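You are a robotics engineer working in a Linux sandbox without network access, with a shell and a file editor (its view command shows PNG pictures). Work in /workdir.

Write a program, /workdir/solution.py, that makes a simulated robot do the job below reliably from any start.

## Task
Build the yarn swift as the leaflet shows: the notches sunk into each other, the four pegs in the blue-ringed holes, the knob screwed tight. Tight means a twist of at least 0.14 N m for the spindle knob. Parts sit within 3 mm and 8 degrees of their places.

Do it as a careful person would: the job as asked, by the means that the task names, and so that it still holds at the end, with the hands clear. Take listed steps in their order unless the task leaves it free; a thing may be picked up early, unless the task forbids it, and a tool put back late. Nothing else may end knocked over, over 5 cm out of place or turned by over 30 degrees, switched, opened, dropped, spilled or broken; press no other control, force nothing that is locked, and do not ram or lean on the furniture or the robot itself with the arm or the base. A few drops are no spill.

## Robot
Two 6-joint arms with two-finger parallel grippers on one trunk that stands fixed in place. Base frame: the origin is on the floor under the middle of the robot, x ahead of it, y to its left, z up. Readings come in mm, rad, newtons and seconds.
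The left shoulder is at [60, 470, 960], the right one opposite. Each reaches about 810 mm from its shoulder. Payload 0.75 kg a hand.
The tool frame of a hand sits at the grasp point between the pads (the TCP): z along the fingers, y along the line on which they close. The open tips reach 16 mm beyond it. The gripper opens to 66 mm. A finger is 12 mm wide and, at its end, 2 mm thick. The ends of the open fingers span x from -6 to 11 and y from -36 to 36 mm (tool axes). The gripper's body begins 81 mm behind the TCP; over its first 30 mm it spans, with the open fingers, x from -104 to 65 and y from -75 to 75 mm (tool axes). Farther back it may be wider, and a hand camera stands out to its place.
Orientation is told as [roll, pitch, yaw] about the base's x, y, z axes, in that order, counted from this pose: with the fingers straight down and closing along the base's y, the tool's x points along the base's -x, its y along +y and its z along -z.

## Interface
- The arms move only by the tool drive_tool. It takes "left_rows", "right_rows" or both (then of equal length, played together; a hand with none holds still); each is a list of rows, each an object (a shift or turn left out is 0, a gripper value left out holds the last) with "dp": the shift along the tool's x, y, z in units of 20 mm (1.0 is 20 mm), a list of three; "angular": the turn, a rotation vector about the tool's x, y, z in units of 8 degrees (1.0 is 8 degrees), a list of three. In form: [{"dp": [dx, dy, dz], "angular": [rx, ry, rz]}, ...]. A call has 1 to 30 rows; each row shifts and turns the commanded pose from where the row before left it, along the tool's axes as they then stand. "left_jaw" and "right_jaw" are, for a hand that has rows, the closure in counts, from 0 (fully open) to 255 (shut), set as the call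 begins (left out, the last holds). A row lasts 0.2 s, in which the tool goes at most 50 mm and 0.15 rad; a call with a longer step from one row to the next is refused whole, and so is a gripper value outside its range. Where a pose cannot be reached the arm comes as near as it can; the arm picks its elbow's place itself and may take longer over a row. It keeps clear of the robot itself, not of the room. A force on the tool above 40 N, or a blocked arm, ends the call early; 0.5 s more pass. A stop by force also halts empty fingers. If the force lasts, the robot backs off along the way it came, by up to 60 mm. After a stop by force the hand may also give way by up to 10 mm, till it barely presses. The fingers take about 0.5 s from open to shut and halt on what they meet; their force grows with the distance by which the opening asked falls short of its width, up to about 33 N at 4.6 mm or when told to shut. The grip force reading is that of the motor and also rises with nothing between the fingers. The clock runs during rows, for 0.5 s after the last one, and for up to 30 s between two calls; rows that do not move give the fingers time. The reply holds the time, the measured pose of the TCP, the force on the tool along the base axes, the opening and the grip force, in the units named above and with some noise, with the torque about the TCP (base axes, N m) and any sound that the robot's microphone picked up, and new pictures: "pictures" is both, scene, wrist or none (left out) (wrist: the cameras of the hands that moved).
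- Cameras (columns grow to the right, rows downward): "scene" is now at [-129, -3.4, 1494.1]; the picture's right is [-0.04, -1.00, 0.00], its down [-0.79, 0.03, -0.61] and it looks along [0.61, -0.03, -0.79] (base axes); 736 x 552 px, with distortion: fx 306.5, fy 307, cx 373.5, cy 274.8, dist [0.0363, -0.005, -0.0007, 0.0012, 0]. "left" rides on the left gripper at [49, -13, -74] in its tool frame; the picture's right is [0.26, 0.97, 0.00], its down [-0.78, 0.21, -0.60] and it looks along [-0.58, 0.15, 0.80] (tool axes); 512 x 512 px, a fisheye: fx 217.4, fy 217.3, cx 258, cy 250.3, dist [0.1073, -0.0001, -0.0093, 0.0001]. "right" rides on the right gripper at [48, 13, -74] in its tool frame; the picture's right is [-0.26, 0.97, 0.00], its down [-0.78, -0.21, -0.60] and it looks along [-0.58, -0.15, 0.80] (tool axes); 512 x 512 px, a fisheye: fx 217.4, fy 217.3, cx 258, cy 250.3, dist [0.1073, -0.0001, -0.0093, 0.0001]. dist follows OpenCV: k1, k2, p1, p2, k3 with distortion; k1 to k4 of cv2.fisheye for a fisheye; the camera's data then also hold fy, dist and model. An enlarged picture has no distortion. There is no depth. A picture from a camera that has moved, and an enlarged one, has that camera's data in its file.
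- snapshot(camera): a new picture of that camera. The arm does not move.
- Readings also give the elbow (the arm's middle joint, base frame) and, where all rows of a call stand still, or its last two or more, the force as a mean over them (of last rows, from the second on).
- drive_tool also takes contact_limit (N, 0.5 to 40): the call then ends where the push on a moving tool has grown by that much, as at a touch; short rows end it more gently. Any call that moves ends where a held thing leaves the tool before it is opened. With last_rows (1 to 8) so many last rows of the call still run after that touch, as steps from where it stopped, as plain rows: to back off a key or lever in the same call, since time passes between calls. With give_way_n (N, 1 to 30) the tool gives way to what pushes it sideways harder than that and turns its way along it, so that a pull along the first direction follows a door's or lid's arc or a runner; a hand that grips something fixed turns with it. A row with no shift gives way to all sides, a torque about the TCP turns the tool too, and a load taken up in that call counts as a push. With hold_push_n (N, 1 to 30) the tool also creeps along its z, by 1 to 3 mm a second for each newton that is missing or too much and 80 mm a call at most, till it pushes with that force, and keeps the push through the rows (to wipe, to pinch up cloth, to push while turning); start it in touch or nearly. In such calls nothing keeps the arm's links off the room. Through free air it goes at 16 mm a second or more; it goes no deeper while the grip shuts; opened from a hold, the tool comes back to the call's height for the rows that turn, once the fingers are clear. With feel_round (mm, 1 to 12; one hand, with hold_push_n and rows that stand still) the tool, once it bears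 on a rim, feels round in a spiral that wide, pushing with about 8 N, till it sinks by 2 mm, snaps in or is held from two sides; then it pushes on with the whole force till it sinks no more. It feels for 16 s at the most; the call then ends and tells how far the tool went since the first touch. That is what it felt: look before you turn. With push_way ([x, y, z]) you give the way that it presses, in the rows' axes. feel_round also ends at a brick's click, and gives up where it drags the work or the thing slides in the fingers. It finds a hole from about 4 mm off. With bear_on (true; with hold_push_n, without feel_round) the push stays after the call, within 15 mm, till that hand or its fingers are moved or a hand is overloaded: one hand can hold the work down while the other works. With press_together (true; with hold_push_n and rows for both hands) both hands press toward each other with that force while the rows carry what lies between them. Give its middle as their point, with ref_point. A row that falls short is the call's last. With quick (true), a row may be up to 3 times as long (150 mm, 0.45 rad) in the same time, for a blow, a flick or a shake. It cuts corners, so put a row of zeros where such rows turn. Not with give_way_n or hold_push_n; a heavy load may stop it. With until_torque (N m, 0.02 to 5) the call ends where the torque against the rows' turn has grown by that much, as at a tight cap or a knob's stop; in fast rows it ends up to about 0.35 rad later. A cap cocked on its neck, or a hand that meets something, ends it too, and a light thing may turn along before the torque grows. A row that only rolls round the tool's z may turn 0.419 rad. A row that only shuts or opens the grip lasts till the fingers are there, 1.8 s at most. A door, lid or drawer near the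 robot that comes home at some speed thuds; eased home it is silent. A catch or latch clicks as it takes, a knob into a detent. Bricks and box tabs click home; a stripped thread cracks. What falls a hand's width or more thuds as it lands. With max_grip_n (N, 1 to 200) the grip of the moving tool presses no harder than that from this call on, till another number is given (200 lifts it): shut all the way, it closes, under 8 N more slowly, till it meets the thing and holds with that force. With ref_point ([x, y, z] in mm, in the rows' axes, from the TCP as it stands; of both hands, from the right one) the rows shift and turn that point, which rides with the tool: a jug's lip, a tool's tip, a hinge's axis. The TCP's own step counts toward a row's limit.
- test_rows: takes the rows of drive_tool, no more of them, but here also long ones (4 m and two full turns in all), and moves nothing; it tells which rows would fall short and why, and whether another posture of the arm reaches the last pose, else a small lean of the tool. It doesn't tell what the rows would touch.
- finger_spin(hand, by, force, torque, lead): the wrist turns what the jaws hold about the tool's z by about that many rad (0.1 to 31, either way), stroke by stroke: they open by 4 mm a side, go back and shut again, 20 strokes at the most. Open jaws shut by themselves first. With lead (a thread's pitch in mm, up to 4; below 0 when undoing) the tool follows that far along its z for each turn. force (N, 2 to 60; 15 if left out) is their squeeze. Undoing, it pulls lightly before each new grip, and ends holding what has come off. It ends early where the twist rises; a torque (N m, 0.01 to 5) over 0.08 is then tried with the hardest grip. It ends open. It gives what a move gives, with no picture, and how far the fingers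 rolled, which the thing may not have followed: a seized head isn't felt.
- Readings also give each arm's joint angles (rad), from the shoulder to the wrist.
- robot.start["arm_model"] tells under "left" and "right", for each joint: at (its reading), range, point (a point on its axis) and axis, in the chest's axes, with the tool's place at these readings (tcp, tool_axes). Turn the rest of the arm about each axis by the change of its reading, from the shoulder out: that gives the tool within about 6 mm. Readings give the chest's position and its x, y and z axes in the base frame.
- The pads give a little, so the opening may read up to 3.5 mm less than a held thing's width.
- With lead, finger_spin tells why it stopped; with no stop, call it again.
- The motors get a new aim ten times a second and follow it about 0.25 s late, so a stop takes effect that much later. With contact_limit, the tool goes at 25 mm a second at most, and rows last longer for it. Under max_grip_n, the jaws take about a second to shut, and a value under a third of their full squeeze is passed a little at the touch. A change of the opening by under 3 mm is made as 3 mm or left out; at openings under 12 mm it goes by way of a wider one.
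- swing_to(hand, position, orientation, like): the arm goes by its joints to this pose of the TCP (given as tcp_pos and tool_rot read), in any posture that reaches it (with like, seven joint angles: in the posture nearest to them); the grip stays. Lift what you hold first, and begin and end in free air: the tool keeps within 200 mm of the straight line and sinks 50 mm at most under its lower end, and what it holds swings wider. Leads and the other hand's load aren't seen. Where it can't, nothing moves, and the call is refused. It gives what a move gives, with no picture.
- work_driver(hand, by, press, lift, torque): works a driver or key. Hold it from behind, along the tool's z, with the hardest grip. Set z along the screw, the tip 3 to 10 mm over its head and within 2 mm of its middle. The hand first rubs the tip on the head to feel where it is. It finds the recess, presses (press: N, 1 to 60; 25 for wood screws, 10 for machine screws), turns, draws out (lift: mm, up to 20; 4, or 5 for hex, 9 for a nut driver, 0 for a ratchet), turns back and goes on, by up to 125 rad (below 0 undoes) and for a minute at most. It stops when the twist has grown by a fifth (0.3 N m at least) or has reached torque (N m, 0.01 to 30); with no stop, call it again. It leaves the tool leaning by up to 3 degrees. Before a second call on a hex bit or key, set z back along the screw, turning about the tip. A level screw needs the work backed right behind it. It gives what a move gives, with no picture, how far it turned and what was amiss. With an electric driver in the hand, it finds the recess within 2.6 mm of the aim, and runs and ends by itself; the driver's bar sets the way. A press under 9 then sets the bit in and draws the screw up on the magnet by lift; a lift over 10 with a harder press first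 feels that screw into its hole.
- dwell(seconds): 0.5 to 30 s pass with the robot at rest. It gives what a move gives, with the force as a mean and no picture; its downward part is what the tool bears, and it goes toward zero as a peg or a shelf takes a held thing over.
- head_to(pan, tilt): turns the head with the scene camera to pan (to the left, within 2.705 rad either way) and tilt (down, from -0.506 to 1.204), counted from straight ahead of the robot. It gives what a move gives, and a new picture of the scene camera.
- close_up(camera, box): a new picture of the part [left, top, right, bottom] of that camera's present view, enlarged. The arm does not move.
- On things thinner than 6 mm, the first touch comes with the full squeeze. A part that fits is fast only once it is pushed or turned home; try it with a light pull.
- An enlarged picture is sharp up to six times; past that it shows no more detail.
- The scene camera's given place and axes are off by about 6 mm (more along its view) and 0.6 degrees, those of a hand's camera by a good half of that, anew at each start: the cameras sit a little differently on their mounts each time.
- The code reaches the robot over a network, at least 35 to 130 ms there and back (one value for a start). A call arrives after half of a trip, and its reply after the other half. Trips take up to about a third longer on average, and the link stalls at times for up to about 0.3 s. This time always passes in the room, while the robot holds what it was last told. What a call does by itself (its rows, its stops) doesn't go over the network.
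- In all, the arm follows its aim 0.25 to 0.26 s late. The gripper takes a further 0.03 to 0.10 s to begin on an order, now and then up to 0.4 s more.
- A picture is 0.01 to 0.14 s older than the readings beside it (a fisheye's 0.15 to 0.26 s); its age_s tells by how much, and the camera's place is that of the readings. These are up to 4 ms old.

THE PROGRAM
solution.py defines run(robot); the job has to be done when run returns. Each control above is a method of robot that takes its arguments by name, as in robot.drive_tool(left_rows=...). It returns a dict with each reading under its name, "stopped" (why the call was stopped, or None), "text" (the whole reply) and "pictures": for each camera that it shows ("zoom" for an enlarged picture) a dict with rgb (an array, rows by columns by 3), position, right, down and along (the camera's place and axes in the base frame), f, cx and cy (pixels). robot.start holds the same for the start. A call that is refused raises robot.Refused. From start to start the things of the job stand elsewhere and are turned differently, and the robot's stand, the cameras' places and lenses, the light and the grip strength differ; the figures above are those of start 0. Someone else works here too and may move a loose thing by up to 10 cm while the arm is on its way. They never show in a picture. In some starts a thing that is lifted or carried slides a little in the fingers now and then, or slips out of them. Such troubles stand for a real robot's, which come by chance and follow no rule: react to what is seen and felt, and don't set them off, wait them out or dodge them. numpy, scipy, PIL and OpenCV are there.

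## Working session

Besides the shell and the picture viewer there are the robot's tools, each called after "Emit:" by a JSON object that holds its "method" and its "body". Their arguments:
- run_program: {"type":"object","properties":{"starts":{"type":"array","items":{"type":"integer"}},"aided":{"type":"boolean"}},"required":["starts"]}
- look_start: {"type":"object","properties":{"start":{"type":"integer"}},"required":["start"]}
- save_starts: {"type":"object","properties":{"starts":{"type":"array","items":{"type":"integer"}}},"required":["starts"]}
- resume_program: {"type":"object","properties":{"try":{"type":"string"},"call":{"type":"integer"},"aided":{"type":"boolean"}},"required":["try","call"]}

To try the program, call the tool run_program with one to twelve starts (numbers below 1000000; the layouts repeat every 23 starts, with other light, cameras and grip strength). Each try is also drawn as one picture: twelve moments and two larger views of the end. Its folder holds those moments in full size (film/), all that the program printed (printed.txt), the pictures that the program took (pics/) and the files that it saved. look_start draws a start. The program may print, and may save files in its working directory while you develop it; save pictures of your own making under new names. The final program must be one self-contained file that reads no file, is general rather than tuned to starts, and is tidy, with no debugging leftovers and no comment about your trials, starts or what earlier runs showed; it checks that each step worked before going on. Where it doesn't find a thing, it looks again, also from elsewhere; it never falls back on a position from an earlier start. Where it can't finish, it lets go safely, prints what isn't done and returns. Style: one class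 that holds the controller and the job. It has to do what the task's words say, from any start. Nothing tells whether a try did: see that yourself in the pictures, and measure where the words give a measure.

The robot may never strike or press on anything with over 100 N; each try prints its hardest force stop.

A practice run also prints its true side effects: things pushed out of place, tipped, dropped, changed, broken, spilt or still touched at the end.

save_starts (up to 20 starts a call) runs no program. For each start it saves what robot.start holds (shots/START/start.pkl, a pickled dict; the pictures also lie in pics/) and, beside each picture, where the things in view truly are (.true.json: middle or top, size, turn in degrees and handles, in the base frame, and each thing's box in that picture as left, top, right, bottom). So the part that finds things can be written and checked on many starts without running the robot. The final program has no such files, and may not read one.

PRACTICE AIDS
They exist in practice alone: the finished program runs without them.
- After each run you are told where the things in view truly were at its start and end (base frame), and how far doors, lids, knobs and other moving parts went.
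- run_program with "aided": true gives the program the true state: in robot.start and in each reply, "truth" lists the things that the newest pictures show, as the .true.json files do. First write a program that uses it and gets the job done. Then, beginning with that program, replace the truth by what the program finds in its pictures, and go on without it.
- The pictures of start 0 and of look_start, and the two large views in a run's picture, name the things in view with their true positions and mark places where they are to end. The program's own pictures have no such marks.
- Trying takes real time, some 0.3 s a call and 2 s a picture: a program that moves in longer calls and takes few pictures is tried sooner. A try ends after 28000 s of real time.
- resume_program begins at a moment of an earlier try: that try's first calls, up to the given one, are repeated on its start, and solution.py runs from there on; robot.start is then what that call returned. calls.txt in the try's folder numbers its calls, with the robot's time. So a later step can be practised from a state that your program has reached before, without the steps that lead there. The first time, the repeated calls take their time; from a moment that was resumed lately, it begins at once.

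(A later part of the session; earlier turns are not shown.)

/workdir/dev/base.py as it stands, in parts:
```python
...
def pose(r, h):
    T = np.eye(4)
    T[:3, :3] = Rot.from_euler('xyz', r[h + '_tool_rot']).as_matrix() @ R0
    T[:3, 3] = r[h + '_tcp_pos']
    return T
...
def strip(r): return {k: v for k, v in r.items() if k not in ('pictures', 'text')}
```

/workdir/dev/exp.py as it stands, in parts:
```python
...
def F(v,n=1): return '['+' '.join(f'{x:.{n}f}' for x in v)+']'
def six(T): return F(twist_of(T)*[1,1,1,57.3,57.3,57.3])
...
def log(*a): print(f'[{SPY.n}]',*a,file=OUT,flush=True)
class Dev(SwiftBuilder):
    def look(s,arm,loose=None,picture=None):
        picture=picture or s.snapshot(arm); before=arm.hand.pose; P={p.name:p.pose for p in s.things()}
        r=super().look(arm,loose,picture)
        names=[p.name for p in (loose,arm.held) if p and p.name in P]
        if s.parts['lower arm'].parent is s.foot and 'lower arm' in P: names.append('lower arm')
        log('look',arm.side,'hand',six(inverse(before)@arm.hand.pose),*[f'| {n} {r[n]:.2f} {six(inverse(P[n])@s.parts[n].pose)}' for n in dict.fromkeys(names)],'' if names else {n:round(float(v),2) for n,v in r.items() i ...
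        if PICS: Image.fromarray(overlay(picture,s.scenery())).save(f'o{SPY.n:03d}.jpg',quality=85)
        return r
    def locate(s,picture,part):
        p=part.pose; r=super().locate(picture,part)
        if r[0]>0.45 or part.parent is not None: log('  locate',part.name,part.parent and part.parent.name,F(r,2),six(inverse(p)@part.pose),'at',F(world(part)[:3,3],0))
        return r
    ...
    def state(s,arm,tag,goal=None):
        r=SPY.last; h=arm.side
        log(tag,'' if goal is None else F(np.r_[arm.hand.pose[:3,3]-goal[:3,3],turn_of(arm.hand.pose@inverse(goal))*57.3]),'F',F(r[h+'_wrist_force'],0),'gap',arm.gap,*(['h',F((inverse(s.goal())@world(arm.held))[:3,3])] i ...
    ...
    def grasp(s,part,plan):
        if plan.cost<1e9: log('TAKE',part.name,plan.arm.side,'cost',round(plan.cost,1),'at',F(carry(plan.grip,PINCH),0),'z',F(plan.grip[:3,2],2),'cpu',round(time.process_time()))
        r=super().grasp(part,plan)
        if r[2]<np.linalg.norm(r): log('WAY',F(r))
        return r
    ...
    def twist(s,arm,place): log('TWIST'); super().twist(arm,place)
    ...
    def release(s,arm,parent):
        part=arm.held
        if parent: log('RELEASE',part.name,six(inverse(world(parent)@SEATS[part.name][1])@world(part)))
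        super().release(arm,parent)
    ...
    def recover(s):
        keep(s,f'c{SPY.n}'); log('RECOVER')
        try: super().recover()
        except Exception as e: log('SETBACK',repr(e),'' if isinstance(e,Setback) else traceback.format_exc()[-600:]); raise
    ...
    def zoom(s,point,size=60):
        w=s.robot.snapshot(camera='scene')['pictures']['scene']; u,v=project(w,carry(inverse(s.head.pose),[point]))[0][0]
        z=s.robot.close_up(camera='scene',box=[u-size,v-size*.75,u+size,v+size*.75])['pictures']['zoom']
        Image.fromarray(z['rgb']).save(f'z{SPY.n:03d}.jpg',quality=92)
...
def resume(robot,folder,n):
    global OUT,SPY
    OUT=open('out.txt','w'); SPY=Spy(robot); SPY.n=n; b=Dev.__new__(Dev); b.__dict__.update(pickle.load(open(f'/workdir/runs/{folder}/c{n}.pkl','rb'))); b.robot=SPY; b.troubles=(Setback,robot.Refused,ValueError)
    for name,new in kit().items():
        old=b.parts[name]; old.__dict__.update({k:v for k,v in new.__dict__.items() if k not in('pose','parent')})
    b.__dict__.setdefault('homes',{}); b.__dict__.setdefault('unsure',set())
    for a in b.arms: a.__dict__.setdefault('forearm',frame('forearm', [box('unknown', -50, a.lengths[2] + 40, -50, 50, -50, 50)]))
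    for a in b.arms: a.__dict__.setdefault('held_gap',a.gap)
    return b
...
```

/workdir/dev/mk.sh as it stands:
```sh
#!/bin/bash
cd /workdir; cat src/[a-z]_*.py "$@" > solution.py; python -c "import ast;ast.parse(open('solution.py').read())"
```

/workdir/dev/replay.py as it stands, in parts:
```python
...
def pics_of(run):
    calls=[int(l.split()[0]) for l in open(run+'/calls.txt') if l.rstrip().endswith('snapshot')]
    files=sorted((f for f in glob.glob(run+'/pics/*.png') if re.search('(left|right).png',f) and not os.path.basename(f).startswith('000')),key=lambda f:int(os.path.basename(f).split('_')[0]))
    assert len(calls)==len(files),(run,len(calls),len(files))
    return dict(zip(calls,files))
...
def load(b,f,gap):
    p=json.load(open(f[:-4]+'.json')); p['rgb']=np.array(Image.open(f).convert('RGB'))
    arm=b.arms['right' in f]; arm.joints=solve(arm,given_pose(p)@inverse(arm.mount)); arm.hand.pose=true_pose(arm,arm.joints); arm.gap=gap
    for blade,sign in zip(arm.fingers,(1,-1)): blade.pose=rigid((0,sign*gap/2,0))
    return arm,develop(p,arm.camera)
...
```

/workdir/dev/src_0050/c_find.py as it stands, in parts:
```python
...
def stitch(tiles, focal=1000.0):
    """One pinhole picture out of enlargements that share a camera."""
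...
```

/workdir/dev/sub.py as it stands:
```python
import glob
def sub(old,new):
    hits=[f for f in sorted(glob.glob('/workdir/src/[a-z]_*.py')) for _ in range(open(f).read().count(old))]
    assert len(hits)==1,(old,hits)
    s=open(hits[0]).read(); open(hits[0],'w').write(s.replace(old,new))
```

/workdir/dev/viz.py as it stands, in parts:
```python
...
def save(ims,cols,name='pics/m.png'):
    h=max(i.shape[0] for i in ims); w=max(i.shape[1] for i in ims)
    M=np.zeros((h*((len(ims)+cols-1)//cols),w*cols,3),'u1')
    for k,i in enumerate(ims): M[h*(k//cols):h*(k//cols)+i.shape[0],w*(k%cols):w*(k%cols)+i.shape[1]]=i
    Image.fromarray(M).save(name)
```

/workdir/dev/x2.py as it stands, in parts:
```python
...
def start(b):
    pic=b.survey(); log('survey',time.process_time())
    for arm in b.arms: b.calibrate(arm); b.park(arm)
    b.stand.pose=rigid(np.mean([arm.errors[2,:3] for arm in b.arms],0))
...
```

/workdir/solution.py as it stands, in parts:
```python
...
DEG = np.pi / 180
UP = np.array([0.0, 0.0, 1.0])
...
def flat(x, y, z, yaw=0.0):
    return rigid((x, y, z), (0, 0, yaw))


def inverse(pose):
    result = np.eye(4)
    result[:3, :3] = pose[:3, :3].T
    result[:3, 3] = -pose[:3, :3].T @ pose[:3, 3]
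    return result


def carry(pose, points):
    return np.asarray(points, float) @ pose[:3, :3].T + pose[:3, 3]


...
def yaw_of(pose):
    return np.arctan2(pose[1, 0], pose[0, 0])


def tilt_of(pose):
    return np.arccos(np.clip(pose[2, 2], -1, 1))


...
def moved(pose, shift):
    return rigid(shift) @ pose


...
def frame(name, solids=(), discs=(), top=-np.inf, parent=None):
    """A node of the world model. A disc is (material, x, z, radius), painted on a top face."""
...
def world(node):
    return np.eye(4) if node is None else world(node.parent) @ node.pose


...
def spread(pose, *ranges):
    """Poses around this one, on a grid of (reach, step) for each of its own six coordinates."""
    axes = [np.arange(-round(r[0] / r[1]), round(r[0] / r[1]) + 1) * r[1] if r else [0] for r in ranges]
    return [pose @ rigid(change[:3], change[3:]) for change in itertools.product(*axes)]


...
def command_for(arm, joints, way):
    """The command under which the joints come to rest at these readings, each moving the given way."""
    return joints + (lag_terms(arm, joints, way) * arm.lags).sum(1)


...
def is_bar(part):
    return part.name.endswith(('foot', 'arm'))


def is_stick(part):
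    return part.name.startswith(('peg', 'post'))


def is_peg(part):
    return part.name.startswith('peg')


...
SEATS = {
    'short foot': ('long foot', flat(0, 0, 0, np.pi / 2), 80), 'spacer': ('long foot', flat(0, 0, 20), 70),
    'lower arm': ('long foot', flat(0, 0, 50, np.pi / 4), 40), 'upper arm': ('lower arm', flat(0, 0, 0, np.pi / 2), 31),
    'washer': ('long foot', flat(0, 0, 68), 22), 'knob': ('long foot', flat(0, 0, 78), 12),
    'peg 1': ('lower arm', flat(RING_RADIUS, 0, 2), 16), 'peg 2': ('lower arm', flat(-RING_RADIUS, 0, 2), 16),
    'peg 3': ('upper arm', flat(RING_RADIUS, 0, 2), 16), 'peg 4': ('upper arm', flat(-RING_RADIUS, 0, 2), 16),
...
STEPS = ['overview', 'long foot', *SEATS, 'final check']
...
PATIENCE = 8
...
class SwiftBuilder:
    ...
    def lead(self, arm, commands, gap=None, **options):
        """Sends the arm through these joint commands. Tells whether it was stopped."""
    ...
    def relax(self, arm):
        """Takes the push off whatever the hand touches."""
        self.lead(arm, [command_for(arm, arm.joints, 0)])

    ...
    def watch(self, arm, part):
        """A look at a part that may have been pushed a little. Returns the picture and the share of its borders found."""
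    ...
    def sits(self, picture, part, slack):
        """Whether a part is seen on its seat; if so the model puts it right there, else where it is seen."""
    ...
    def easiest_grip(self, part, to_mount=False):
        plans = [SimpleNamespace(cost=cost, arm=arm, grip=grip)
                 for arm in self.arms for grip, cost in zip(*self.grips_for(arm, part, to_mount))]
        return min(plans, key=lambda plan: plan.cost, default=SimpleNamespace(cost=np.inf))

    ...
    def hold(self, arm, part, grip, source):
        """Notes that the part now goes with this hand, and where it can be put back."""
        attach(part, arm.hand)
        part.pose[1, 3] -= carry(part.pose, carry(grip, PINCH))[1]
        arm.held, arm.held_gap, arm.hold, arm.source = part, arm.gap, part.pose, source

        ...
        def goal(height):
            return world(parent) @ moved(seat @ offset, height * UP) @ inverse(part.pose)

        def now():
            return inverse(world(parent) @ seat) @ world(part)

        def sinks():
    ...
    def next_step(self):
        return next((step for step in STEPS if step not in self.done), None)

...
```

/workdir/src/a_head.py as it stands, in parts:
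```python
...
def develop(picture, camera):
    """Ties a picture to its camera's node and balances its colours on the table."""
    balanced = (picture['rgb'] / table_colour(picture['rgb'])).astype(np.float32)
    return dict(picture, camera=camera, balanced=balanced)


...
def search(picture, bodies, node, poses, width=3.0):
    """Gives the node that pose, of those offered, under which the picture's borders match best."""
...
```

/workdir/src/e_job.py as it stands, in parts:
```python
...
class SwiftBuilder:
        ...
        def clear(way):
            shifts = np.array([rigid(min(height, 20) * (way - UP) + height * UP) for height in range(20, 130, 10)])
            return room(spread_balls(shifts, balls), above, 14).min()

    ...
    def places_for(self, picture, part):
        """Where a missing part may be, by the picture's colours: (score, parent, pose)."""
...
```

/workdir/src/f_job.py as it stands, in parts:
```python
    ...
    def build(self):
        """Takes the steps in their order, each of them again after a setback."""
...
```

```bash
cd /workdir && cat > dev/pegs.py <<'E'
import re,sys,glob,numpy as np
rows=[]
for r in sorted(sum((glob.glob(f'runs/{p}_*') for p in sys.argv[1:]),[])):
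    rel=None; tw=0; F=None; lean=None
    for l in open(r+'/out.txt'):
        if 'TAKE peg' in l: tw=0; lean=l.split('z [')[1].strip()[:-1]; moves=0
        if 'TWIST' in l: tw+=1; moves=0
        if ' move ' in l and lean: moves+=1; F=re.search(r'F \[([^]]*)',l)[1]
        m=re.search(r'RELEASE (peg \d) \[([^]]*)',l)
        if m: rel=m[1],m[2],F,moves
        m=re.search(r'locate peg \d \w+ arm \[([^]]*)\] \[([^]]*)',l)
        if m and rel:
            v=np.array(m[2].split(),float); rows.append((np.hypot(*v[3:5]),r[14:],rel,tw,lean,m[1],m[2])); rel=None
rows.sort(key=lambda r:-r[0])
for r in rows[:12]: print('%.1f'%r[0],*r[1:])
print(len(rows),'twists>1:',[(r[1],r[2][0],r[3],round(r[0],1)) for r in rows if r[3]>1])
E
python dev/pegs.py 060 063 064
```

```text
2.7 169 ('peg 4', '-1.6 0.0 -2.7 -0.8 -1.3 44.9', '-4 -4 0', 1) 2 -0.56 0.00 -0.83] cpu 4 0.95 96.00 0.1 0.1 -0.2 -0.1 -2.7 -0.0
2.1 162 ('peg 3', '1.3 -0.0 -2.4 1.4 1.0 136.0', '-3 -5 0', 1) 2 -0.35 -0.20 -0.91] cpu 3 0.55 51.00 -0.1 -0.1 -21.4 2.1 0.1 -0.0
2.0 171 ('peg 4', '-2.2 0.0 -0.8 0.3 -1.6 -45.9', '-4 -3 1', 1) 1 -0.39 -0.11 -0.91] cpu 5 0.96 74.00 -0.5 -0.3 -1.2 1.5 -1.3 0.0
1.9 163 ('peg 4', '1.4 -0.0 -1.4 -1.9 -0.7 137.4', '-3 -3 0', 1) 3 -0.39 0.11 -0.91] cpu 5 0.98 84.00 -0.1 -0.6 -0.0 -1.8 -0.5 0.0
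1.5 170 ('peg 4', '0.1 0.0 -1.0 -0.3 -1.4 46.0', '-3 -6 1', 1) 3 -0.56 0.00 -0.83] cpu 5 0.99 74.00 -0.3 -0.2 -0.6 -1.4 -0.6 -0.0
1.4 174 ('peg 4', '-0.2 0.0 -1.4 0.3 -1.5 -46.9', '-3 -2 -0', 1) 1 -0.48 -0.28 -0.83] cpu 5 0.97 99.00 -0.0 0.3 0.1 1.3 -0.5 0.0
1.2 147 ('peg 1', '-0.4 -0.0 -3.8 0.8 1.3 44.2', '-4 -3 1', 1) 1 -0.20 -0.35 -0.91] cpu 7 0.97 66.00 0.3 0.0 0.4 -1.1 -0.5 -0.0
1.1 173 ('peg 3', '-0.6 -0.0 -2.5 0.6 1.5 44.4', '-4 -4 2', 1) 1 0.14 -0.54 -0.83] cpu 4 0.97 90.00 0.0 -0.5 0.2 -0.9 -0.7 0.0
1.1 173 ('peg 4', '0.2 -0.0 -3.3 -0.5 -2.0 43.6', '-2 -3 1', 1) 1 0.41 0.00 -0.91] cpu 4 0.69 80.00 0.2 0.3 0.7 0.6 -0.9 0.0
1.0 151 ('peg 3', '0.2 -0.0 -2.5 0.6 1.8 46.8', '3 2 -2', 1) 1 -0.20 -0.35 -0.91] cpu 7 0.64 84.00 -0.2 -0.1 0.4 -0.2 1.0 0.0
0.9 174 ('peg 3', '-0.9 -0.0 -3.2 0.6 1.6 43.6', '4 3 -2', 2) 1 -0.29 -0.29 -0.91] cpu 4 0.85 73.00 -0.2 -0.3 0.6 -0.9 0.3 -0.0
0.9 164 ('peg 3', '-0.8 -0.0 -2.7 0.0 1.7 44.2', '-2 -5 1', 1) 1 -0.20 -0.35 -0.91] cpu 4 0.93 61.00 -0.1 -0.3 0.7 -0.9 0.0 0.0
76 twists>1: [('169', 'peg 4', 2, np.float64(2.7)), ('162', 'peg 3', 2, np.float64(2.1)), ('163', 'peg 4', 3, np.float64(1.9)), ('170', 'peg 4', 3, np.float64(1.5)), ('153', 'peg 1', 2, np.float64(0.4))]
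```

```bash
cd /workdir && for s in 169 163 170; do echo == $s; awk '/STEP peg 4/,/RELEASE peg 4/' runs/064_start$s/out.txt | cut -c1-150 | tail -13 | grep -v look; done
```

```text
== 169
[429]   move [0.6 -1.2 0.3 -0.1 -0.1 -0.2] F [5 6 -1] gap 12.5 h [1.2 0.9 20.3]
[430]   move [-0.3 0.9 1.3 0.5 -0.1 0.2] F [-0 -0 1] gap 12.5 h [-1.4 -0.4 21.3]
[431]   move [0.3 -1.2 -0.3 -0.3 -0.1 0.1] F [-1 -2 -0] gap 12.5 h [1.4 0.6 19.7]
[432]   move [0.1 -0.4 -0.7 -0.1 0.0 -0.0] F [-1 -0 1] gap 12.5 h [0.5 0.2 13.0]
[433]   move [0.5 -0.3 1.1 -0.2 0.1 -0.2] F [0 -1 3] gap 12.5 h [0.4 0.4 8.1]
[434]   move [0.7 1.2 7.0 0.5 0.1 -0.3] F [-2 -3 8] gap 12.5 h [-1.7 0.4 6.1]
[434] TWIST
[435]   move [1.0 0.2 -0.9 -0.1 0.3 -0.3] F [-4 -5 1] gap 12.5 h [-1.9 1.1 1.2]
[436]   move [1.8 1.7 1.3 0.5 0.1 -0.4] F [1 3 5] gap 12.5 h [-2.4 1.4 -5.2]
[436] LOWERED 13 calls
[436] TWIST
[437]   move [1.5 0.6 0.3 0.3 0.1 -0.1] F [-4 -4 0] gap 12.5
[437] RELEASE peg 4 [-1.6 0.0 -2.7 -0.8 -1.3 44.9]
== 163
[417]   move [1.4 0.8 -0.8 0.0 -0.1 0.1] F [-0 0 2] gap 12.4 h [-1.7 -0.3 13.3]
[418]   move [1.7 0.2 2.6 0.1 -0.4 0.2] F [-0 -2 6] gap 12.4 h [-2.1 0.3 9.9]
[419]   move [2.7 0.1 6.6 0.2 -0.8 0.6] F [-2 -4 12] gap 12.6 h [-3.5 0.8 7.5]
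[419] TWIST
[420]   move [-1.6 0.3 1.3 -0.0 0.1 0.8] F [-3 -3 1] gap 12.4 h [-2.0 0.1 4.8]
[421]   move [0.8 -0.2 4.7 0.1 -0.3 0.0] F [-2 -4 4] gap 12.4 h [-1.0 0.5 0.5]
[422]   move [1.0 -0.4 5.8 0.2 -0.3 -0.0] F [-1 -2 8] gap 12.4 h [-1.2 0.6 -0.7]
[422] TWIST
[423]   move [-0.1 0.7 1.2 -0.2 -0.1 -0.1] F [2 3 -1] gap 12.4 h [-1.4 0.1 -3.6]
[423] LOWERED 13 calls
[423] TWIST
[424]   move [-2.2 2.7 1.6 -0.0 -0.1 0.7] F [-3 -3 0] gap 12.4
[424] RELEASE peg 4 [1.4 -0.0 -1.4 -1.9 -0.7 137.4]
== 170
[378]   move [0.7 1.0 2.3 0.3 -0.1 0.0] F [-4 -5 1] gap 12.4 h [-1.5 0.3 13.7]
[379]   move [-0.0 0.9 2.8 0.2 -0.0 0.0] F [-1 -0 2] gap 12.4 h [-1.0 -0.4 10.5]
[380]   move [-0.6 2.9 7.3 0.6 -0.2 0.0] F [-1 -1 5] gap 12.4 h [-3.2 -1.6 8.8]
[380] TWIST
[381]   move [0.0 -0.0 0.8 -0.3 0.1 -0.1] F [-3 -4 0] gap 12.4 h [-2.8 -1.6 5.6]
[382]   move [-0.8 2.9 6.0 0.5 -0.3 -0.1] F [-1 2 6] gap 12.4 h [-3.1 -1.6 2.6]
[382] TWIST
[383]   move [0.2 -0.8 1.5 0.1 -0.2 -0.2] F [-4 -4 0] gap 12.4 h [-2.7 -0.9 0.2]
[384]   move [0.2 -0.2 3.2 0.1 0.0 -0.1] F [-3 -4 1] gap 12.4 h [-0.0 0.1 -3.3]
[384] LOWERED 15 calls
[384] TWIST
[385]   move [0.4 -1.6 2.0 -0.1 -0.2 0.1] F [-3 -6 1] gap 12.4
[385] RELEASE peg 4 [0.1 0.0 -1.0 -0.3 -1.4 46.0]
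```

```bash
cd /workdir && cp -r src dev/src_0300 && python - <<'E'
import sys; sys.path.insert(0,'dev')
from sub import sub
sub("""        self.relax(arm)
        self.release(arm, None)""","""        self.release(arm, None)""")
sub("""    def relax(self, arm):
        \"\"\"Takes the push off whatever the hand touches.\"\"\"
        self.lead(arm, [command_for(arm, arm.joints, 0)])

""","")
sub("""    def release(self, arm, parent):
        part, arm.held = arm.held, None
""","""    def release(self, arm, parent):
        \"\"\"Takes the push off the held part and opens the fingers.\"\"\"
        part, arm.held = arm.held, None
        self.lead(arm, [command_for(arm, arm.joints, 0)])
""")
sub("""            poses = spread(part.pose, 0, 0, (21, 1.5), 0, 0, (0.6, 0.03) if is_bar(part) else 0)
""","""            lean, lowest = (0.09, 0.03) if is_stick(part) else 0, min(part.pose[2, 3], SEATS[part.name][1][2, 3]) - 2
            poses = spread(part.pose, 0, 0, (21, 1.5), lean, lean, (0.6, 0.03) if is_bar(part) else 0)
            poses = [pose for pose in poses if pose[2, 3] > lowest]
""")
sub("""            for lift in (-4, -4, 14):
                if is_peg(part) and now()[2, 3] < entry - 6:
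                    self.twist(arm, moved(world(part), lift * UP))
                    if lift < 0 and sinks():
                        return
""","""            for lifts in ((-4, -4), (-4, -4), (14,)):
                if is_peg(part) and now()[2, 3] < entry - 6:
                    for lift in lifts:
                        self.twist(arm, goal(max(now()[2, 3] + lift, end)) @ part.pose)
                    if lifts[0] < 0 and sinks():
                        return
""")
sub("""                if height > start - 0.35 * (start - target) and height > end + 3:
                    return False
""","""                if height > start - 0.35 * (start - target) and height > end + 3:
                    return is_peg(part) and height < 2.5
""")
sub("""    def sits(self, picture, part, slack):
        \"\"\"Whether a part is seen on its seat; if so the model puts it right there, else where it is seen.\"\"\"
        seat = part.pose
        share, count = self.locate(picture, part)
        off = inverse(seat) @ part.pose
        if count < 15 or share > 0.45 and off[2, 3] < slack and tilt_of(off) < 6 * DEG:
""","""    def sits(self, picture, part):
        \"\"\"Whether a part is seen on its seat; if so the model puts it right there, else where it is seen.\"\"\"
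        seat = part.pose
        share, count = self.locate(picture, part)
        off = inverse(seat) @ part.pose
        height, lean = (1.5, min(2.2 + self.setbacks[part.name] / 2, 6)) if is_peg(part) else (2.8, 6)
        if count < 15 or share > 0.45 and off[2, 3] < height and tilt_of(off) < lean * DEG:
""")
sub("""        if not self.sits(self.watch(arm, self.foot)[0], part, 1.5 if is_peg(part) else 2.8):""","""        if not self.sits(self.watch(arm, self.foot)[0], part):""")
sub("""        if part.name == 'knob' and part.parent is parent:
            plan = self.easiest_grip(part, True)
            self.grasp(part, plan)
            arm = plan.arm
        else:""","""        if part.parent is parent and (part.name == 'knob' or is_peg(part) and part.pose[2, 3] < 10):
            arm = self.regrasp(part, seat)
        else:""")
sub("""    def wedge(self, arm, parent, seat):""","""    def regrasp(self, part, seat):
        \"\"\"Takes hold of the knob or of a peg that is not quite home yet. Every other time a peg counts as stuck.\"\"\"
        plan, parent = self.easiest_grip(part, True), part.parent
        self.grasp(part, plan)
        if is_peg(part):
            self.hold(plan.arm, part, plan.grip, (parent, seat))
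            plan.arm.hold = part.pose = part.pose @ flat(0, 0, 0, yaw_of(inverse(world(part)) @ world(parent) @ seat))
            if self.setbacks[part.name] % 2:
                self.twist(plan.arm, world(parent) @ moved(seat, -3 * UP))
        return plan.arm

    def wedge(self, arm, parent, seat):""")
sub("""        setbacks, upset = dict.fromkeys(STEPS, 0), False
        while self.next_step() and setbacks[self.next_step()] < PATIENCE:""","""        upset = False
        while self.next_step() and self.setbacks[self.next_step()] < PATIENCE:""")
sub("""                setbacks[step], upset = setbacks[step] + 1, True""","""                self.setbacks[step] += 1
                upset = True""")
sub("""        self.head = frame('head')
""","""        self.setbacks = dict.fromkeys(STEPS, 0)
        self.head = frame('head')
""")
E
sed -i "s/b.__dict__.setdefault('homes',{});/b.__dict__.setdefault('homes',{}); b.__dict__.setdefault('setbacks',dict.fromkeys(STEPS,0));/" dev/exp.py
dev/mk.sh dev/exp.py
cat > dev/t23.py <<'E'
from replay import *
import solution
for run in sorted(sum((glob.glob(f'/workdir/runs/{p}*') for p in sys.argv[1:]),[])):
    pics=pics_of(run); txt=open(run+'/out.txt').read(); out=run[-3:]
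    for m in re.finditer(r'RELEASE (peg \d|post) .*\n.*gap (\S+)\n.*\n\[(\d+)\] look',txt):
        name,gap,n=m[1],float(m[2]),int(m[3])
        k=min(int(os.path.basename(f)[1:-4]) for f in glob.glob(run+'/c*.pkl') if int(os.path.basename(f)[1:-4])>=n)
        b=state(run,k+1); arm,pic=load(b,pics[n],gap); b.look(arm,b.foot,pic)
        p=b.parts[name]; seat=p.pose; r=b.locate(pic,p); off=inverse(seat)@p.pose
        out+=' | %.2f z%.1f t%.1f m%.1f'%(r[0],off[2,3],tilt_of(off)/DEG,np.hypot(*carry(off,55*UP)[:2]))
    print(out)
E
cd dev && python t23.py 063 064
```

```text
161 | 0.91 z-0.1 t0.3 m0.1 | 0.94 z-0.1 t0.2 m0.0 | 0.96 z0.1 t0.4 m0.1 | 0.97 z-0.5 t0.6 m0.6 | 0.99 z-0.2 t0.7 m0.6
166 | 0.99 z-0.1 t0.1 m0.1 | 0.99 z-0.1 t0.1 m0.1 | 0.92 z-0.0 t0.2 m0.1 | 1.00 z0.0 t0.3 m0.1 | 1.00 z-0.3 t0.5 m0.4
162 | 0.99 z0.1 t0.2 m0.1 | 0.96 z-0.2 t0.0 m0.3 | 0.95 z2.6 t3.0 m3.0 | 0.99 z0.1 t0.3 m0.0 | 1.00 z0.0 t0.4 m0.4
163 | 0.99 z-0.3 t0.3 m0.2 | 0.94 z0.2 t0.6 m0.2 | 0.98 z-0.2 t0.2 m0.4 | 0.99 z0.1 t1.6 m1.0 | 1.00 z-0.3 t0.9 m1.4
164 | 1.00 z-0.1 t0.2 m0.2 | 0.99 z-0.0 t0.2 m0.1 | 0.92 z0.6 t0.9 m0.5 | 0.98 z0.1 t0.8 m0.2 | 1.00 z-0.1 t0.3 m0.3
165 | 0.98 z-0.1 t0.2 m0.1 | 0.98 z0.2 t0.5 m0.7 | 1.00 z0.2 t0.4 m0.3 | 0.99 z0.2 t0.5 m0.1 | 1.00 z0.6 t0.2 m0.4
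167 | 1.00 z-0.4 t0.3 m0.3 | 0.95 z-0.5 t0.5 m0.3 | 1.00 z0.4 t0.2 m0.2 | 0.97 z-0.1 t0.1 m0.1 | 1.00 z-0.5 t0.8 m0.9
168 | 0.90 z-0.0 t0.2 m0.2 | 0.96 z0.1 t0.3 m0.1 | 1.00 z0.1 t0.4 m0.1 | 1.00 z0.1 t0.1 m0.1 | 1.00 z-0.3 t0.4 m0.6
169 | 1.00 z-0.2 t0.2 m0.2 | 0.88 z0.2 t0.4 m0.2 | 0.72 z-0.2 t0.1 m0.2 | 0.96 z-0.2 t2.7 m2.2 | 1.00 z-0.3 t0.4 m0.7
170 | 0.82 z-1.1 t0.2 m0.5 | 1.00 z-0.4 t0.4 m0.5 | 1.00 z0.1 t0.4 m0.1 | 0.97 z-0.7 t1.3 m1.3 | 1.00 z-0.1 t0.5 m0.8
171 | 0.75 z-0.2 t0.2 m0.3 | 0.93 z-0.3 t0.7 m0.4 | 0.83 z-0.2 t0.2 m0.3 | 0.95 z-1.5 t2.1 m2.6 | 1.00 z-0.9 t1.3 m1.7
172 | 0.86 z0.1 t0.7 m0.5 | 0.94 z-0.5 t0.2 m0.4 | 0.99 z-0.2 t0.3 m0.3 | 0.91 z0.1 t0.1 m0.1 | 1.00 z-0.2 t0.9 m0.6
173 | 0.95 z-0.3 t0.2 m0.2 | 0.97 z-0.0 t0.1 m0.1 | 0.96 z0.4 t1.3 m0.7 | 0.69 z1.0 t1.3 m1.1 | 1.00 z-0.2 t1.0 m1.3
174 | 0.96 z-0.1 t0.2 m0.1 | 0.83 z-0.3 t0.3 m0.1 | 0.85 z0.4 t0.7 m0.3 | 0.98 z-0.1 t1.3 m1.0 | 1.00 z-0.4 t0.4 m0.7
```

```bash
cd /workdir && cat dev/states.py dev/x13.py; grep -n "STEP post" runs/064_start169/out.txt; cat > dev/x15.py <<'E'
def run(robot):
    folder,n,name=('064_start162',361,'peg 3') if robot.start['t']<700 else ('064_start169',440,'peg 4')
    b=resume(robot,folder,n); arm=b.arms[1]; p=b.parts[name]
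    log('SITS',b.sits(b.watch(arm,b.foot)[0],p))
    b.done.discard(name); b.setbacks[name]=1; b.recover(); b.build()
E
dev/mk.sh dev/exp.py dev/x15.py
```

```text
import glob,re
def auto(robot,pattern):
    t=robot.start['t']; best=[]
    for f in glob.glob(f'/workdir/runs/{pattern}/calls.txt'):
        d=os.path.dirname(f)
        for l in open(f):
            w=l.split()
            if w and w[0].isdigit() and os.path.exists(f'{d}/c{w[0]}.pkl') and abs(float(w[1])-t)<2.5:
                s=pickle.load(open(f'{d}/c{w[0]}.pkl','rb'))
                best.append((abs(float(w[1])-t)*0.01+sum(np.abs(a.joints-solve(a,read_pose(robot.start,a.side))).sum() for a in s['arms']),os.path.basename(d),int(w[0])))
    return resume(robot,*min(best)[1:])
def run(robot):
    auto(robot,'0[34][58]*').build()
468:[440] STEP post t 913.8
```

Emit:
{"method": "resume_program", "body": {"try": "runs/064_start162", "call": 361}}

```text
start 162: the program ran to its end; ended at 801 s after 84 calls; force stops 0; side effects: none; picture: runs/065_start162/film.png
truly, at the start (base frame, mm): long swift foot middle [437.0, -93.0, 785.0], turned -14.0 degrees; short swift foot middle [452.0, 125.0, 750.0], turned -19.0 degrees; tall spacer middle [605.0, -222.0, 755.0], turned -146.0 degrees; lower swift arm middle [490.0, 446.0, 749.0], turned 125.0 degrees; upper swift arm middle [506.0, 270.0, 749.0], turned 1.0 degrees; nylon washer middle [367.0, -406.0, 745.0], turned 141.0 degrees; skein peg middle [601.0, -315.0, 802.0], turned -96.0 degrees; skein peg middle [597.0, -358.0, 802.0], turned -96.0 degrees; skein peg middle [593.0, -401.0, 802.0], turned -96.0 degrees; skein peg middle [588.0, -444.0, 802.0], turned -96.0 degrees; yarn guide post middle [584.0, -486.0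, 810.0], turned -96.0 degrees; spindle knob middle [451.0, -378.0, 751.0], turned 118.0 degrees
truly, at the end (base frame, mm): long swift foot middle [359.0, -70.0, 785.0], turned -96.0 degrees; short swift foot middle [363.0, -30.0, 750.0], turned 175.0 degrees; tall spacer middle [364.0, -30.0, 775.0], turned -164.0 degrees; lower swift arm middle [364.0, -29.0, 799.0], turned -50.0 degrees; upper swift arm middle [363.0, -29.0, 799.0], turned 41.0 degrees; nylon washer middle [363.0, -30.0, 813.0], turned -165.0 degrees; skein peg middle [433.0, -114.0, 847.0], turned -52.0 degrees; skein peg middle [294.0, 55.0, 847.0], turned 38.0 degrees; skein peg middle [446.0, 43.0, 847.0], turned 23.0 degrees; skein peg middle [280.0, -101.0, 847.0], turned -50.0 degrees; yarn guide post middle [345.0, -211.0, 806.0], turned 84.0 degrees; spindle knob middle [363.0, -30.0, 830.0], turned -53.0 degrees
The swift is built.
```

```bash
cd /workdir && cat runs/0[3-6]*/printed.txt | grep -E "^[a-z 0-9]+: " | sort | uniq -c | sort -rn | head -50; head -30 dev/x12.py dev/x11.py
```

```text
     26 peg 1: no hand can take the peg 1 to its place
     23 post: the eye of the post is turned
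     12 upper arm: the upper arm does not sit in its place
     11 peg 2: the peg 2 is not where it was
      8 lower arm: the lower arm has slipped out of the fingers
      6 washer: the washer is not to be seen
      6 peg 3: the peg 3 is not to be seen
      6 lower arm: the lower arm is not where it was
      6 long foot: there is no free way for the left hand
      6     try: super().do(step)
      5 post: the post does not go down
      4 washer: the washer is not where it was
      4 short foot: the short foot has slipped out of the fingers
      4 peg 3: the peg 3 does not sit in its place
      4 lower arm: the lower arm is not to be seen
      3 upper arm: the upper arm has slipped out of the fingers
      3 spacer: the spacer is not where it was
      3 short foot: the fingers missed the short foot
      3 long foot: the long foot has slipped out of the fingers
      2 washer: the fingers missed the washer
      2 upper arm: the upper arm is not where it was
      2 upper arm: the long foot is not where it was
      2 short foot: the short foot is not where it was
      2 peg 3: the peg 3 is not where it was
      2 peg 2: the peg 2 does not sit in its place
      2 peg 1: the peg 1 is not to be seen
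      2 peg 1: the peg 1 does not sit in its place
      2 knob: the knob is not where it was
      2 final check: the peg 3 has left its place
      2 chest axes: [[1.0, 0.0, 0.0], [0.0, 1.0, 0.0], [0.0, 0.0, 1.0]]
      1 upper arm: there is no free way for the left hand
      1 upper arm: the washer is not where it was
      1 t: 623.1
      1 t: 355.0
      1 short foot: the short foot is not to be seen
      1 short foot: the long foot is not where it was
      1 post: the right hand was stopped on its way
      1 peg 2: the peg 2 is not to be seen
      1 peg 2: no hand can take the peg 2 to its place
      1 peg 1: the lower arm is not where it was
      1 knob: the long foot is not where it was
      1 final check: the peg 2 has left its place
      1 final check: the peg 1 has left its place
      1 chest position: [0.1, 0.1, 959.9]
      1 chest position: [-0.0, -0.1, 959.9]
      1     if first: b.travel(arm,goal(36)); first=False
==> dev/x12.py <==
import re
def run(robot):
    b=resume(robot,'048_start124',163); arm=b.arms[0]
    b.travel(arm,tool_pose((330,60,940),-160*DEG,20*DEG),41)
    cur=chain(arm,arm.command)[0]
    for z in (750,800,850):
      for heading in (180,-150,-120,-90,0):
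        row=[]
        for lean in (-25,0,12,24,36,44,51,58,65):
            if heading==0: lean=-lean
            P=[cur,tool_pose((340,25,900),heading*DEG,lean*DEG)]+[tool_pose((x,25,z),heading*DEG,lean*DEG) for x in np.arange(300,160,-5)]
            try: t=robot.test_rows(left_rows=rows_through(P))['text']
            except robot.Refused as e: t=str(e); print(t)
            m=re.search(r'\(row (\d+): ([^;]*)',t)
            row.append(f"{lean}:{300-5*(int(m[1])-3)}{'' if 'body' in m[2] else '?'}" if m else f'{lean}:ok')
        print(z,heading,*row)

==> dev/x11.py <==
class Stop(BaseException): pass
class Dev(Dev):
    def lead(s,arm,commands,*a,**k):
        r=super().lead(arm,commands,*a,**k)
        if SPY.n>305: log('   cmd',F(arm.command,2),'is',F(arm.joints,2),SPY.last[arm.side+'_joint angles'])
        if SPY.n>312: raise Stop()
        return r
def run(robot):
    try: resume(robot,'048_start134',274).build()
    except Stop: pass
```

```bash
cd /workdir && grep -l "long foot is not where" runs/0[3-6]*/printed.txt; cat > dev/x16.py <<'E'
class Dev(Dev):
    shifted=set()
    def lower(s,arm,parent,seat,entry):
        n=arm.held.name
        if n in ('short foot','spacer','upper arm','knob') and n not in s.shifted:
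            s.shifted.add(n); rng=np.random.default_rng(SPY.n); a=rng.uniform(-1.5,1.5); r=rng.uniform(30,100)
            s.foot.pose=moved(s.foot.pose,(r*np.cos(a),r*np.sin(a),0))@flat(0,0,0,rng.uniform(-.3,.3)); log('SHIFT',n,r,a)
        super().lower(arm,parent,seat,entry)
    def do(s,step):
        if step!='peg 2': return super().do(step)
        s.done|=set(STEPS)
E
dev/mk.sh dev/exp.py dev/x16.py
```

```text
runs/032_start24/printed.txt
runs/048_start132/printed.txt
runs/060_start147/printed.txt
runs/060_start156/printed.txt
```

Emit:
{"method": "run_program", "body": {"starts": [162,167], "aided": true}}

```text
start 162: the program ran to its end; ended at 319 s after 173 calls; force stops 0; side effects: none; picture: runs/066_start162/film.png
truly, at the start (base frame, mm): long swift foot middle [437.0, -93.0, 785.0], turned -14.0 degrees; short swift foot middle [452.0, 125.0, 750.0], turned -19.0 degrees; tall spacer middle [605.0, -222.0, 755.0], turned -146.0 degrees; lower swift arm middle [490.0, 446.0, 749.0], turned 125.0 degrees; upper swift arm middle [506.0, 270.0, 749.0], turned 1.0 degrees; nylon washer middle [367.0, -406.0, 745.0], turned 141.0 degrees; skein peg middle [601.0, -315.0, 802.0], turned -96.0 degrees; skein peg middle [597.0, -358.0, 802.0], turned -96.0 degrees; skein peg middle [593.0, -401.0, 802.0], turned -96.0 degrees; skein peg middle [588.0, -444.0, 802.0], turned -96.0 degrees; yarn guide post middle [584.0, -486.0, 810.0], turned -96.0 degrees; spindle knob middle [451.0, -378.0, 751.0], turned 118.0 degrees
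truly, at the end (base frame, mm): long swift foot middle [372.0, -57.0, 785.0], turned -89.0 degrees; short swift foot middle [372.0, -17.0, 750.0], turned 2.0 degrees; tall spacer middle [492.0, -160.0, 755.0], turned -145.0 degrees; lower swift arm middle [490.0, 446.0, 749.0], turned 125.0 degrees; upper swift arm middle [506.0, 270.0, 749.0], turned 1.0 degrees; nylon washer middle [367.0, -406.0, 745.0], turned 141.0 degrees; skein peg middle [601.0, -315.0, 802.0], turned -96.0 degrees; skein peg middle [597.0, -358.0, 802.0], turned -96.0 degrees; skein peg middle [593.0, -401.0, 802.0], turned -96.0 degrees; skein peg middle [588.0, -444.0, 802.0], turned -96.0 degrees; yarn guide post middle [584.0, -486.0, 810.0], turned -96.0 degrees; spindle knob middle [451.0, -378.0, 751.0], turned 118.0 degrees
short foot: the short foot is not where it was
short foot: the long foot is not where it was
spacer: the long foot is not where it was
spacer: the long foot is not to be seen
spacer: the long foot is not to be seen
spacer: the long foot is not to be seen
spacer: the long foot is not to be seen
spacer: the long foot is not to be seen
spacer: the long foot is not to be seen
spacer: the long foot is not to be seen
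Not done: spacer, lower arm, upper arm, washer, knob, peg 1, peg 2, peg 3, peg 4, post, final check

start 167: the program ran to its end; ended at 718 s after 383 calls; force stops 0; side effects: none; picture: runs/066_start167/film.png
truly, at the start (base frame, mm): long swift foot middle [429.0, -74.0, 785.0], turned -18.0 degrees; short swift foot middle [498.0, 34.0, 750.0], turned -3.0 degrees; tall spacer middle [291.0, -255.0, 755.0], turned 177.0 degrees; lower swift arm middle [548.0, 329.0, 749.0], turned -17.0 degrees; upper swift arm middle [431.0, 169.0, 749.0], turned -7.0 degrees; nylon washer middle [654.0, -590.0, 745.0], turned 134.0 degrees; skein peg middle [565.0, -302.0, 802.0], turned -109.0 degrees; skein peg middle [551.0, -343.0, 802.0], turned -109.0 degrees; skein peg middle [537.0, -384.0, 802.0], turned -109.0 degrees; skein peg middle [523.0, -424.0, 802.0], turned -109.0 degrees; yarn guide post middle [509.0, -465.0, 810.0], turned -109.0 degrees; spindle knob middle [346.0, -252.0, 751.0], turned -50.0 degrees; peg block middle [537.0, -384.0, 752.0], turned -109.0 degrees
truly, at the end (base frame, mm): long swift foot middle [446.0, -60.0, 785.0], turned -33.0 degrees; short swift foot middle [412.0, -39.0, 750.0], turned -123.0 degrees; lower swift arm middle [413.0, -39.0, 799.0], turned 154.0 degrees; upper swift arm middle [413.0, -39.0, 799.0], turned -117.0 degrees; nylon washer middle [413.0, -38.0, 813.0], turned -128.0 degrees; skein peg middle [514.0, -89.0, 847.0], turned -40.0 degrees; skein peg middle [550.0, -343.0, 802.0], turned -109.0 degrees; skein peg middle [536.0, -384.0, 802.0], turned -109.0 degrees; skein peg middle [523.0, -425.0, 802.0], turned -109.0 degrees; yarn guide post middle [509.0, -465.0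, 810.0], turned -109.0 degrees; spindle knob middle [413.0, -39.0, 830.0], turned 76.0 degrees
short foot: the short foot has slipped out of the fingers
short foot: there is no free way for the left hand
spacer: there is no free way for the right hand
upper arm: the long foot is not where it was
knob: the long foot is not where it was
The swift is built.
```

```bash
cd /workdir && grep -hE "SITE|SHIFT|SETBACK|SURVEY" runs/066_start16[27]/out.txt | cut -c1-150 | head -50; ls runs/066_start162/s*.jpg; python -c "
from PIL import Image; import glob
f=sorted(glob.glob('runs/066_start162/s*.jpg'))[-1]; im=Image.open(f); im.thumbnail((1100,700)); im.save('/tmp/v.png')"
```

```text
[9] SURVEY missing set() cpu 6
[28] SITE [368.0 -30.0 740.0 -0.0 -0.0 -90.0] from [395.4 -96.6 740.0 0.0 0.0 -15.1] 1.5
[50] SETBACK Setback('the short foot is not where it was') 
[60] SURVEY missing set() cpu 15
[73] SHIFT short foot 51.23572765030012 -0.022091432135421307
[75] SETBACK Setback('the long foot is not where it was') 
[83] SURVEY missing {'lower arm'} cpu 25
[117] SHIFT spacer 41.05166899947133 1.1250352802215806
[119] SETBACK Setback('the long foot is not where it was') 
[127] SURVEY missing {'long foot'} cpu 35
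[127] SETBACK Setback('the long foot is not to be seen') 
[133] SURVEY missing {'long foot'} cpu 39
[133] SETBACK Setback('the long foot is not to be seen') 
[139] SURVEY missing {'long foot'} cpu 44
[139] SETBACK Setback('the long foot is not to be seen') 
[145] SURVEY missing {'long foot'} cpu 48
[145] SETBACK Setback('the long foot is not to be seen') 
[151] SURVEY missing {'long foot'} cpu 53
[151] SETBACK Setback('the long foot is not to be seen') 
[157] SURVEY missing {'long foot'} cpu 58
[157] SETBACK Setback('the long foot is not to be seen') 
[163] SURVEY missing {'long foot'} cpu 63
[163] SETBACK Setback('the long foot is not to be seen') 
[10] SURVEY missing set() cpu 6
[29] SITE [380.0 -30.0 740.0 0.0 0.0 -30.0] from [392.2 -74.4 740.0 0.0 0.0 -17.8] 1.5
[59] SETBACK Setback('the short foot has slipped out of the fingers') 
[70] SURVEY missing set() cpu 16
[85] SHIFT short foot 63.02382968485282 -1.3670310263670018
[85] SETBACK Setback('there is no free way for the left hand') 
[93] SURVEY missing set() cpu 24
[125] SHIFT spacer 64.5554982468769 1.055248450802619
[125] SETBACK Setback('there is no free way for the right hand') 
[133] SURVEY missing set() cpu 30
[195] SHIFT upper arm 35.8968753487697 -1.3969488344639747
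[197] SETBACK Setback('the long foot is not where it was') 
[205] SURVEY missing set() cpu 41
[267] SHIFT knob 57.054678959499064 0.23447462211269166
[269] SETBACK Setback('the long foot is not where it was') 
[277] SURVEY missing set() cpu 52
runs/066_start162/s009.jpg
runs/066_start162/s060.jpg
runs/066_start162/s083.jpg
runs/066_start162/s127.jpg
runs/066_start162/s133.jpg
runs/066_start162/s139.jpg
runs/066_start162/s145.jpg
runs/066_start162/s151.jpg
runs/066_start162/s157.jpg
runs/066_start162/s163.jpg
```

View /tmp/v.png

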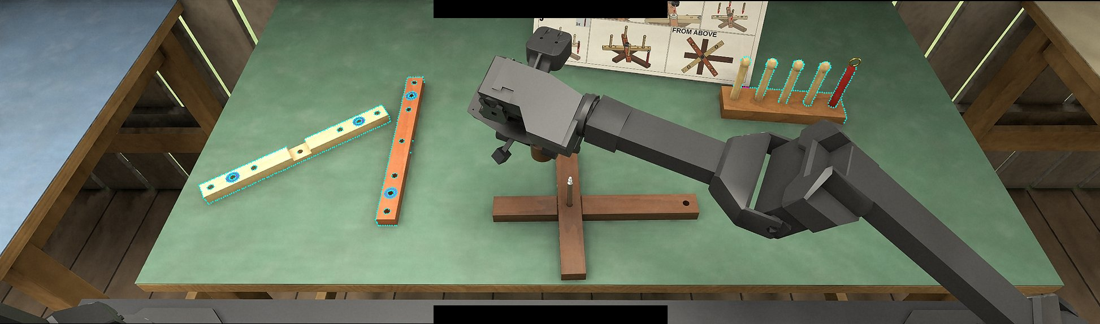

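```bash
cd /workdir && cat src/c_find.py | sed -n 1,62p; ls runs/066_start162/pics | tail -12; cat >> dev/replay.py <<'E'
def scene_of(b,run,n):
    calls=[int(l.split()[0]) for l in open(run+'/calls.txt') if l.rstrip().endswith('close_up')]
    files=sorted(glob.glob(run+'/pics/*zoom.png'),key=lambda f:int(os.path.basename(f).split('_')[0]))
    d=dict(zip(calls,files)); tiles=[]
    for k in (n-2,n-1,n):
        p=json.load(open(d[k][:-4]+'.json')); p['rgb']=np.array(Image.open(d[k]).convert('RGB')); tiles.append(p)
    return develop(stitch(tiles),b.head)
E
cat > dev/t24.py <<'E'
from replay import *
run='/workdir/runs/066_start162'; b=state(run,128); pic=scene_of(b,run,133); p=b.foot
pl=b.places_for(pic,p); b.missing.clear()
for sc,p.parent,p.pose in pl:
    a=six(p.pose); r=b.locate(pic,p); print(round(sc,2),a,F(r,2),six(p.pose))
E
cd dev && python t24.py
```

```text
# ---------------------------------------------------------------- finding things

CELL = 2.0
GRID = np.stack(np.meshgrid(np.arange(120, 820, CELL), np.arange(-820, 820, CELL), [0.0], indexing='ij'), -1)[:, :, 0]


def stitch(tiles, focal=1000.0):
    """One pinhole picture out of enlargements that share a camera."""
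    corners = np.array([(np.array([[0, 0], tile['rgb'].shape[1::-1]]) - (tile['cx'], tile['cy'])) / tile['f']
                        for tile in tiles]) * focal
    low, high = corners[:, 0].min(0), corners[:, 1].max(0)
    size = tuple(int(v) for v in high - low)
    rgb = np.zeros((*size[::-1], 3), np.uint8)
    for tile, (corner, _) in zip(tiles, corners):
        warp = np.column_stack([np.eye(2) * focal / tile['f'], corner - low])
        cv2.warpAffine(tile['rgb'], warp, size, rgb, cv2.INTER_CUBIC, cv2.BORDER_TRANSPARENT)
    return dict(tiles[0], rgb=rgb, f=focal, fy=focal, cx=-low[0], cy=-low[1])


def plan_view(picture, height):
    """The picture laid on a level plane: the look of each cell, and which cells show the table."""
    pixels, seen = project(picture, carry(inverse(world(picture['camera'])), GRID + height * UP))
    colour = sample(picture['balanced'], pixels)
    look = looks_of(colour)
    green = seen & (np.hypot(look[..., 0], look[..., 1]) < 0.14) & (look[..., 2] > -1.0)
    weights = cv2.resize(np.dstack([colour, seen]).astype(np.float32) * green[..., None], None, fx=0.125, fy=0.125,
                         interpolation=cv2.INTER_AREA)
    weights = cv2.resize(cv2.GaussianBlur(weights, (0, 0), 4), seen.shape[::-1]) + 1e-3
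    return looks_of(colour * weights[..., 3:] / weights[..., :3]), seen, green


def perch(place, length, eye, bodies):
    """Where a thing of this length rests on the bodies, if from the eye it seems to lie at this place on the table."""
    along, raised = np.linspace(-length / 2, length / 2, 40), place
    for _ in range(2):
        above = raised[:3, 3] + 1e4 * UP
        depth, _, owner = trace(bodies, above, unit(carry(raised, np.outer(along, (1, 0, 0))) - above))
        heights = np.where((owner < 0) | (depth < 1e4 - 75), 0, 1e4 - depth)
        slopes = (heights[20:] - heights[:20, None]) / (along[20:] - along[:20, None])
        middles = heights[20:] - slopes * along[20:]
        raised = moved(place, (eye - place[:3, 3]) * (1, 1, 0) * middles.max() / (eye[2] - TABLE))
    return raised @ rigid(middles.max() * UP, (0, -np.arctan(slopes.flat[middles.argmax()]), 0))


def eye_turn(picture, post):
    """How far the post is turned from where the model has it, by the brass of its eye."""
    poses = np.array(spread(np.eye(4), (2, 1), (2, 1), (2, 1), 0, 0, (1.56, 0.04)))
    ring = circle_samples((0, 0, 115), 8, (1, 0, 0), UP)[::2, :3]
    views = inverse(world(picture['camera'])) @ world(post) @ poses
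    pixels = project(picture, np.einsum('kij,nj->kni', views[:, :3, :3], ring) + views[:, None, :3, 3])[0]
    brass = np.clip(-looks_of(sample(picture['balanced'], pixels))[..., 1] - 0.25, 0, 0.5).mean(1)
    return yaw_of(poses[brass.argmax()]) if brass.max() > 0.15 else 0.0


def likeness(look, material):
    """How far each look may be that material rather than the table, from 0 to 1."""
    def distance(name):
        return (((look - LOOKS[name]) / (0.17, 0.15, 0.5)) ** 2).sum(-1)

    return np.exp(-distance(material) / 6) * (distance(material) < distance('table') + 1)
187_scene.json
187_scene.png
188_zoom.json
188_zoom.png
189_zoom.json
189_zoom.png
190_zoom.json
190_zoom.png
192_right.json
192_right.png
199_right.json
199_right.png
0.7 [388.4 8.0 740.0 0.0 -0.0 -86.0] [0.26 152.00] [378.7 -28.5 740.0 0.0 -0.0 -84.8]
0.64 [349.0 -743.0 740.0 0.0 0.0 0.0] [0.32 290.00] [370.0 -755.8 740.0 -0.0 0.0 -0.6]
0.64 [429.0 -743.0 740.0 0.0 0.0 180.0] [0.23 314.00] [440.2 -756.5 740.0 -0.0 -0.0 179.4]
0.62 [525.0 -743.0 740.0 0.0 0.0 0.0] [0.29 277.00] [501.8 -757.1 740.0 0.0 0.0 -0.6]
0.62 [605.0 -743.0 740.0 0.0 0.0 180.0] [0.23 264.00] [608.1 -758.2 740.0 0.0 -0.0 179.4]
0.61 [621.0 -743.0 740.0 0.0 0.0 0.0] [0.25 248.00] [605.4 -758.2 740.0 0.0 0.0 -0.6]
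0.61 [701.0 -743.0 740.0 0.0 0.0 180.0] [0.25 247.00] [685.4 -759.0 740.0 0.0 -0.0 179.4]
0.54 [585.0 615.0 758.0 90.0 0.0 0.0] [0.31 235.00] [574.7 630.0 758.0 90.0 -0.6 -0.6]
0.54 [665.0 595.0 758.0 0.0 127.3 127.3] [0.32 215.00] [686.8 608.5 758.0 0.8 126.9 126.9]
0.46 [673.0 611.0 758.0 90.0 0.0 0.0] [0.16 209.00] [679.6 621.5 758.0 90.0 1.5 1.5]
0.46 [753.0 591.0 758.0 0.0 127.3 127.3] [0.16 190.00] [758.2 600.2 758.0 3.9 125.5 125.5]
0.42 [353.0 615.0 758.0 90.0 0.0 0.0] [0.24 288.00] [355.8 632.8 758.0 90.0 -0.6 -0.6]
0.42 [433.0 595.0 758.0 0.0 127.3 127.3] [0.27 240.00] [475.5 611.3 758.0 0.8 126.9 126.9]
0.54 [585.0 595.0 758.0 -90.0 -0.0 -0.0] [0.38 224.00] [588.2 609.9 758.0 -90.0 0.6 -0.6]
0.54 [665.0 615.0 758.0 -0.0 -127.3 127.3] [0.30 220.00] [689.6 628.5 758.0 -0.8 -126.9 126.9]
0.46 [673.0 591.0 758.0 -90.0 -0.0 -0.0] [0.15 206.00] [677.8 601.5 758.0 -90.0 -1.5 1.5]
0.46 [753.0 611.0 758.0 -0.0 -127.3 127.3] [0.19 196.00] [768.9 624.6 758.0 -1.9 -126.4 126.4]
0.42 [353.0 595.0 758.0 -90.0 -0.0 -0.0] [0.24 276.00] [347.5 612.9 758.0 -90.0 0.6 -0.6]
0.42 [433.0 615.0 758.0 -0.0 -127.3 127.3] [0.26 254.00] [480.6 631.2 758.0 -0.8 -126.9 126.9]
```

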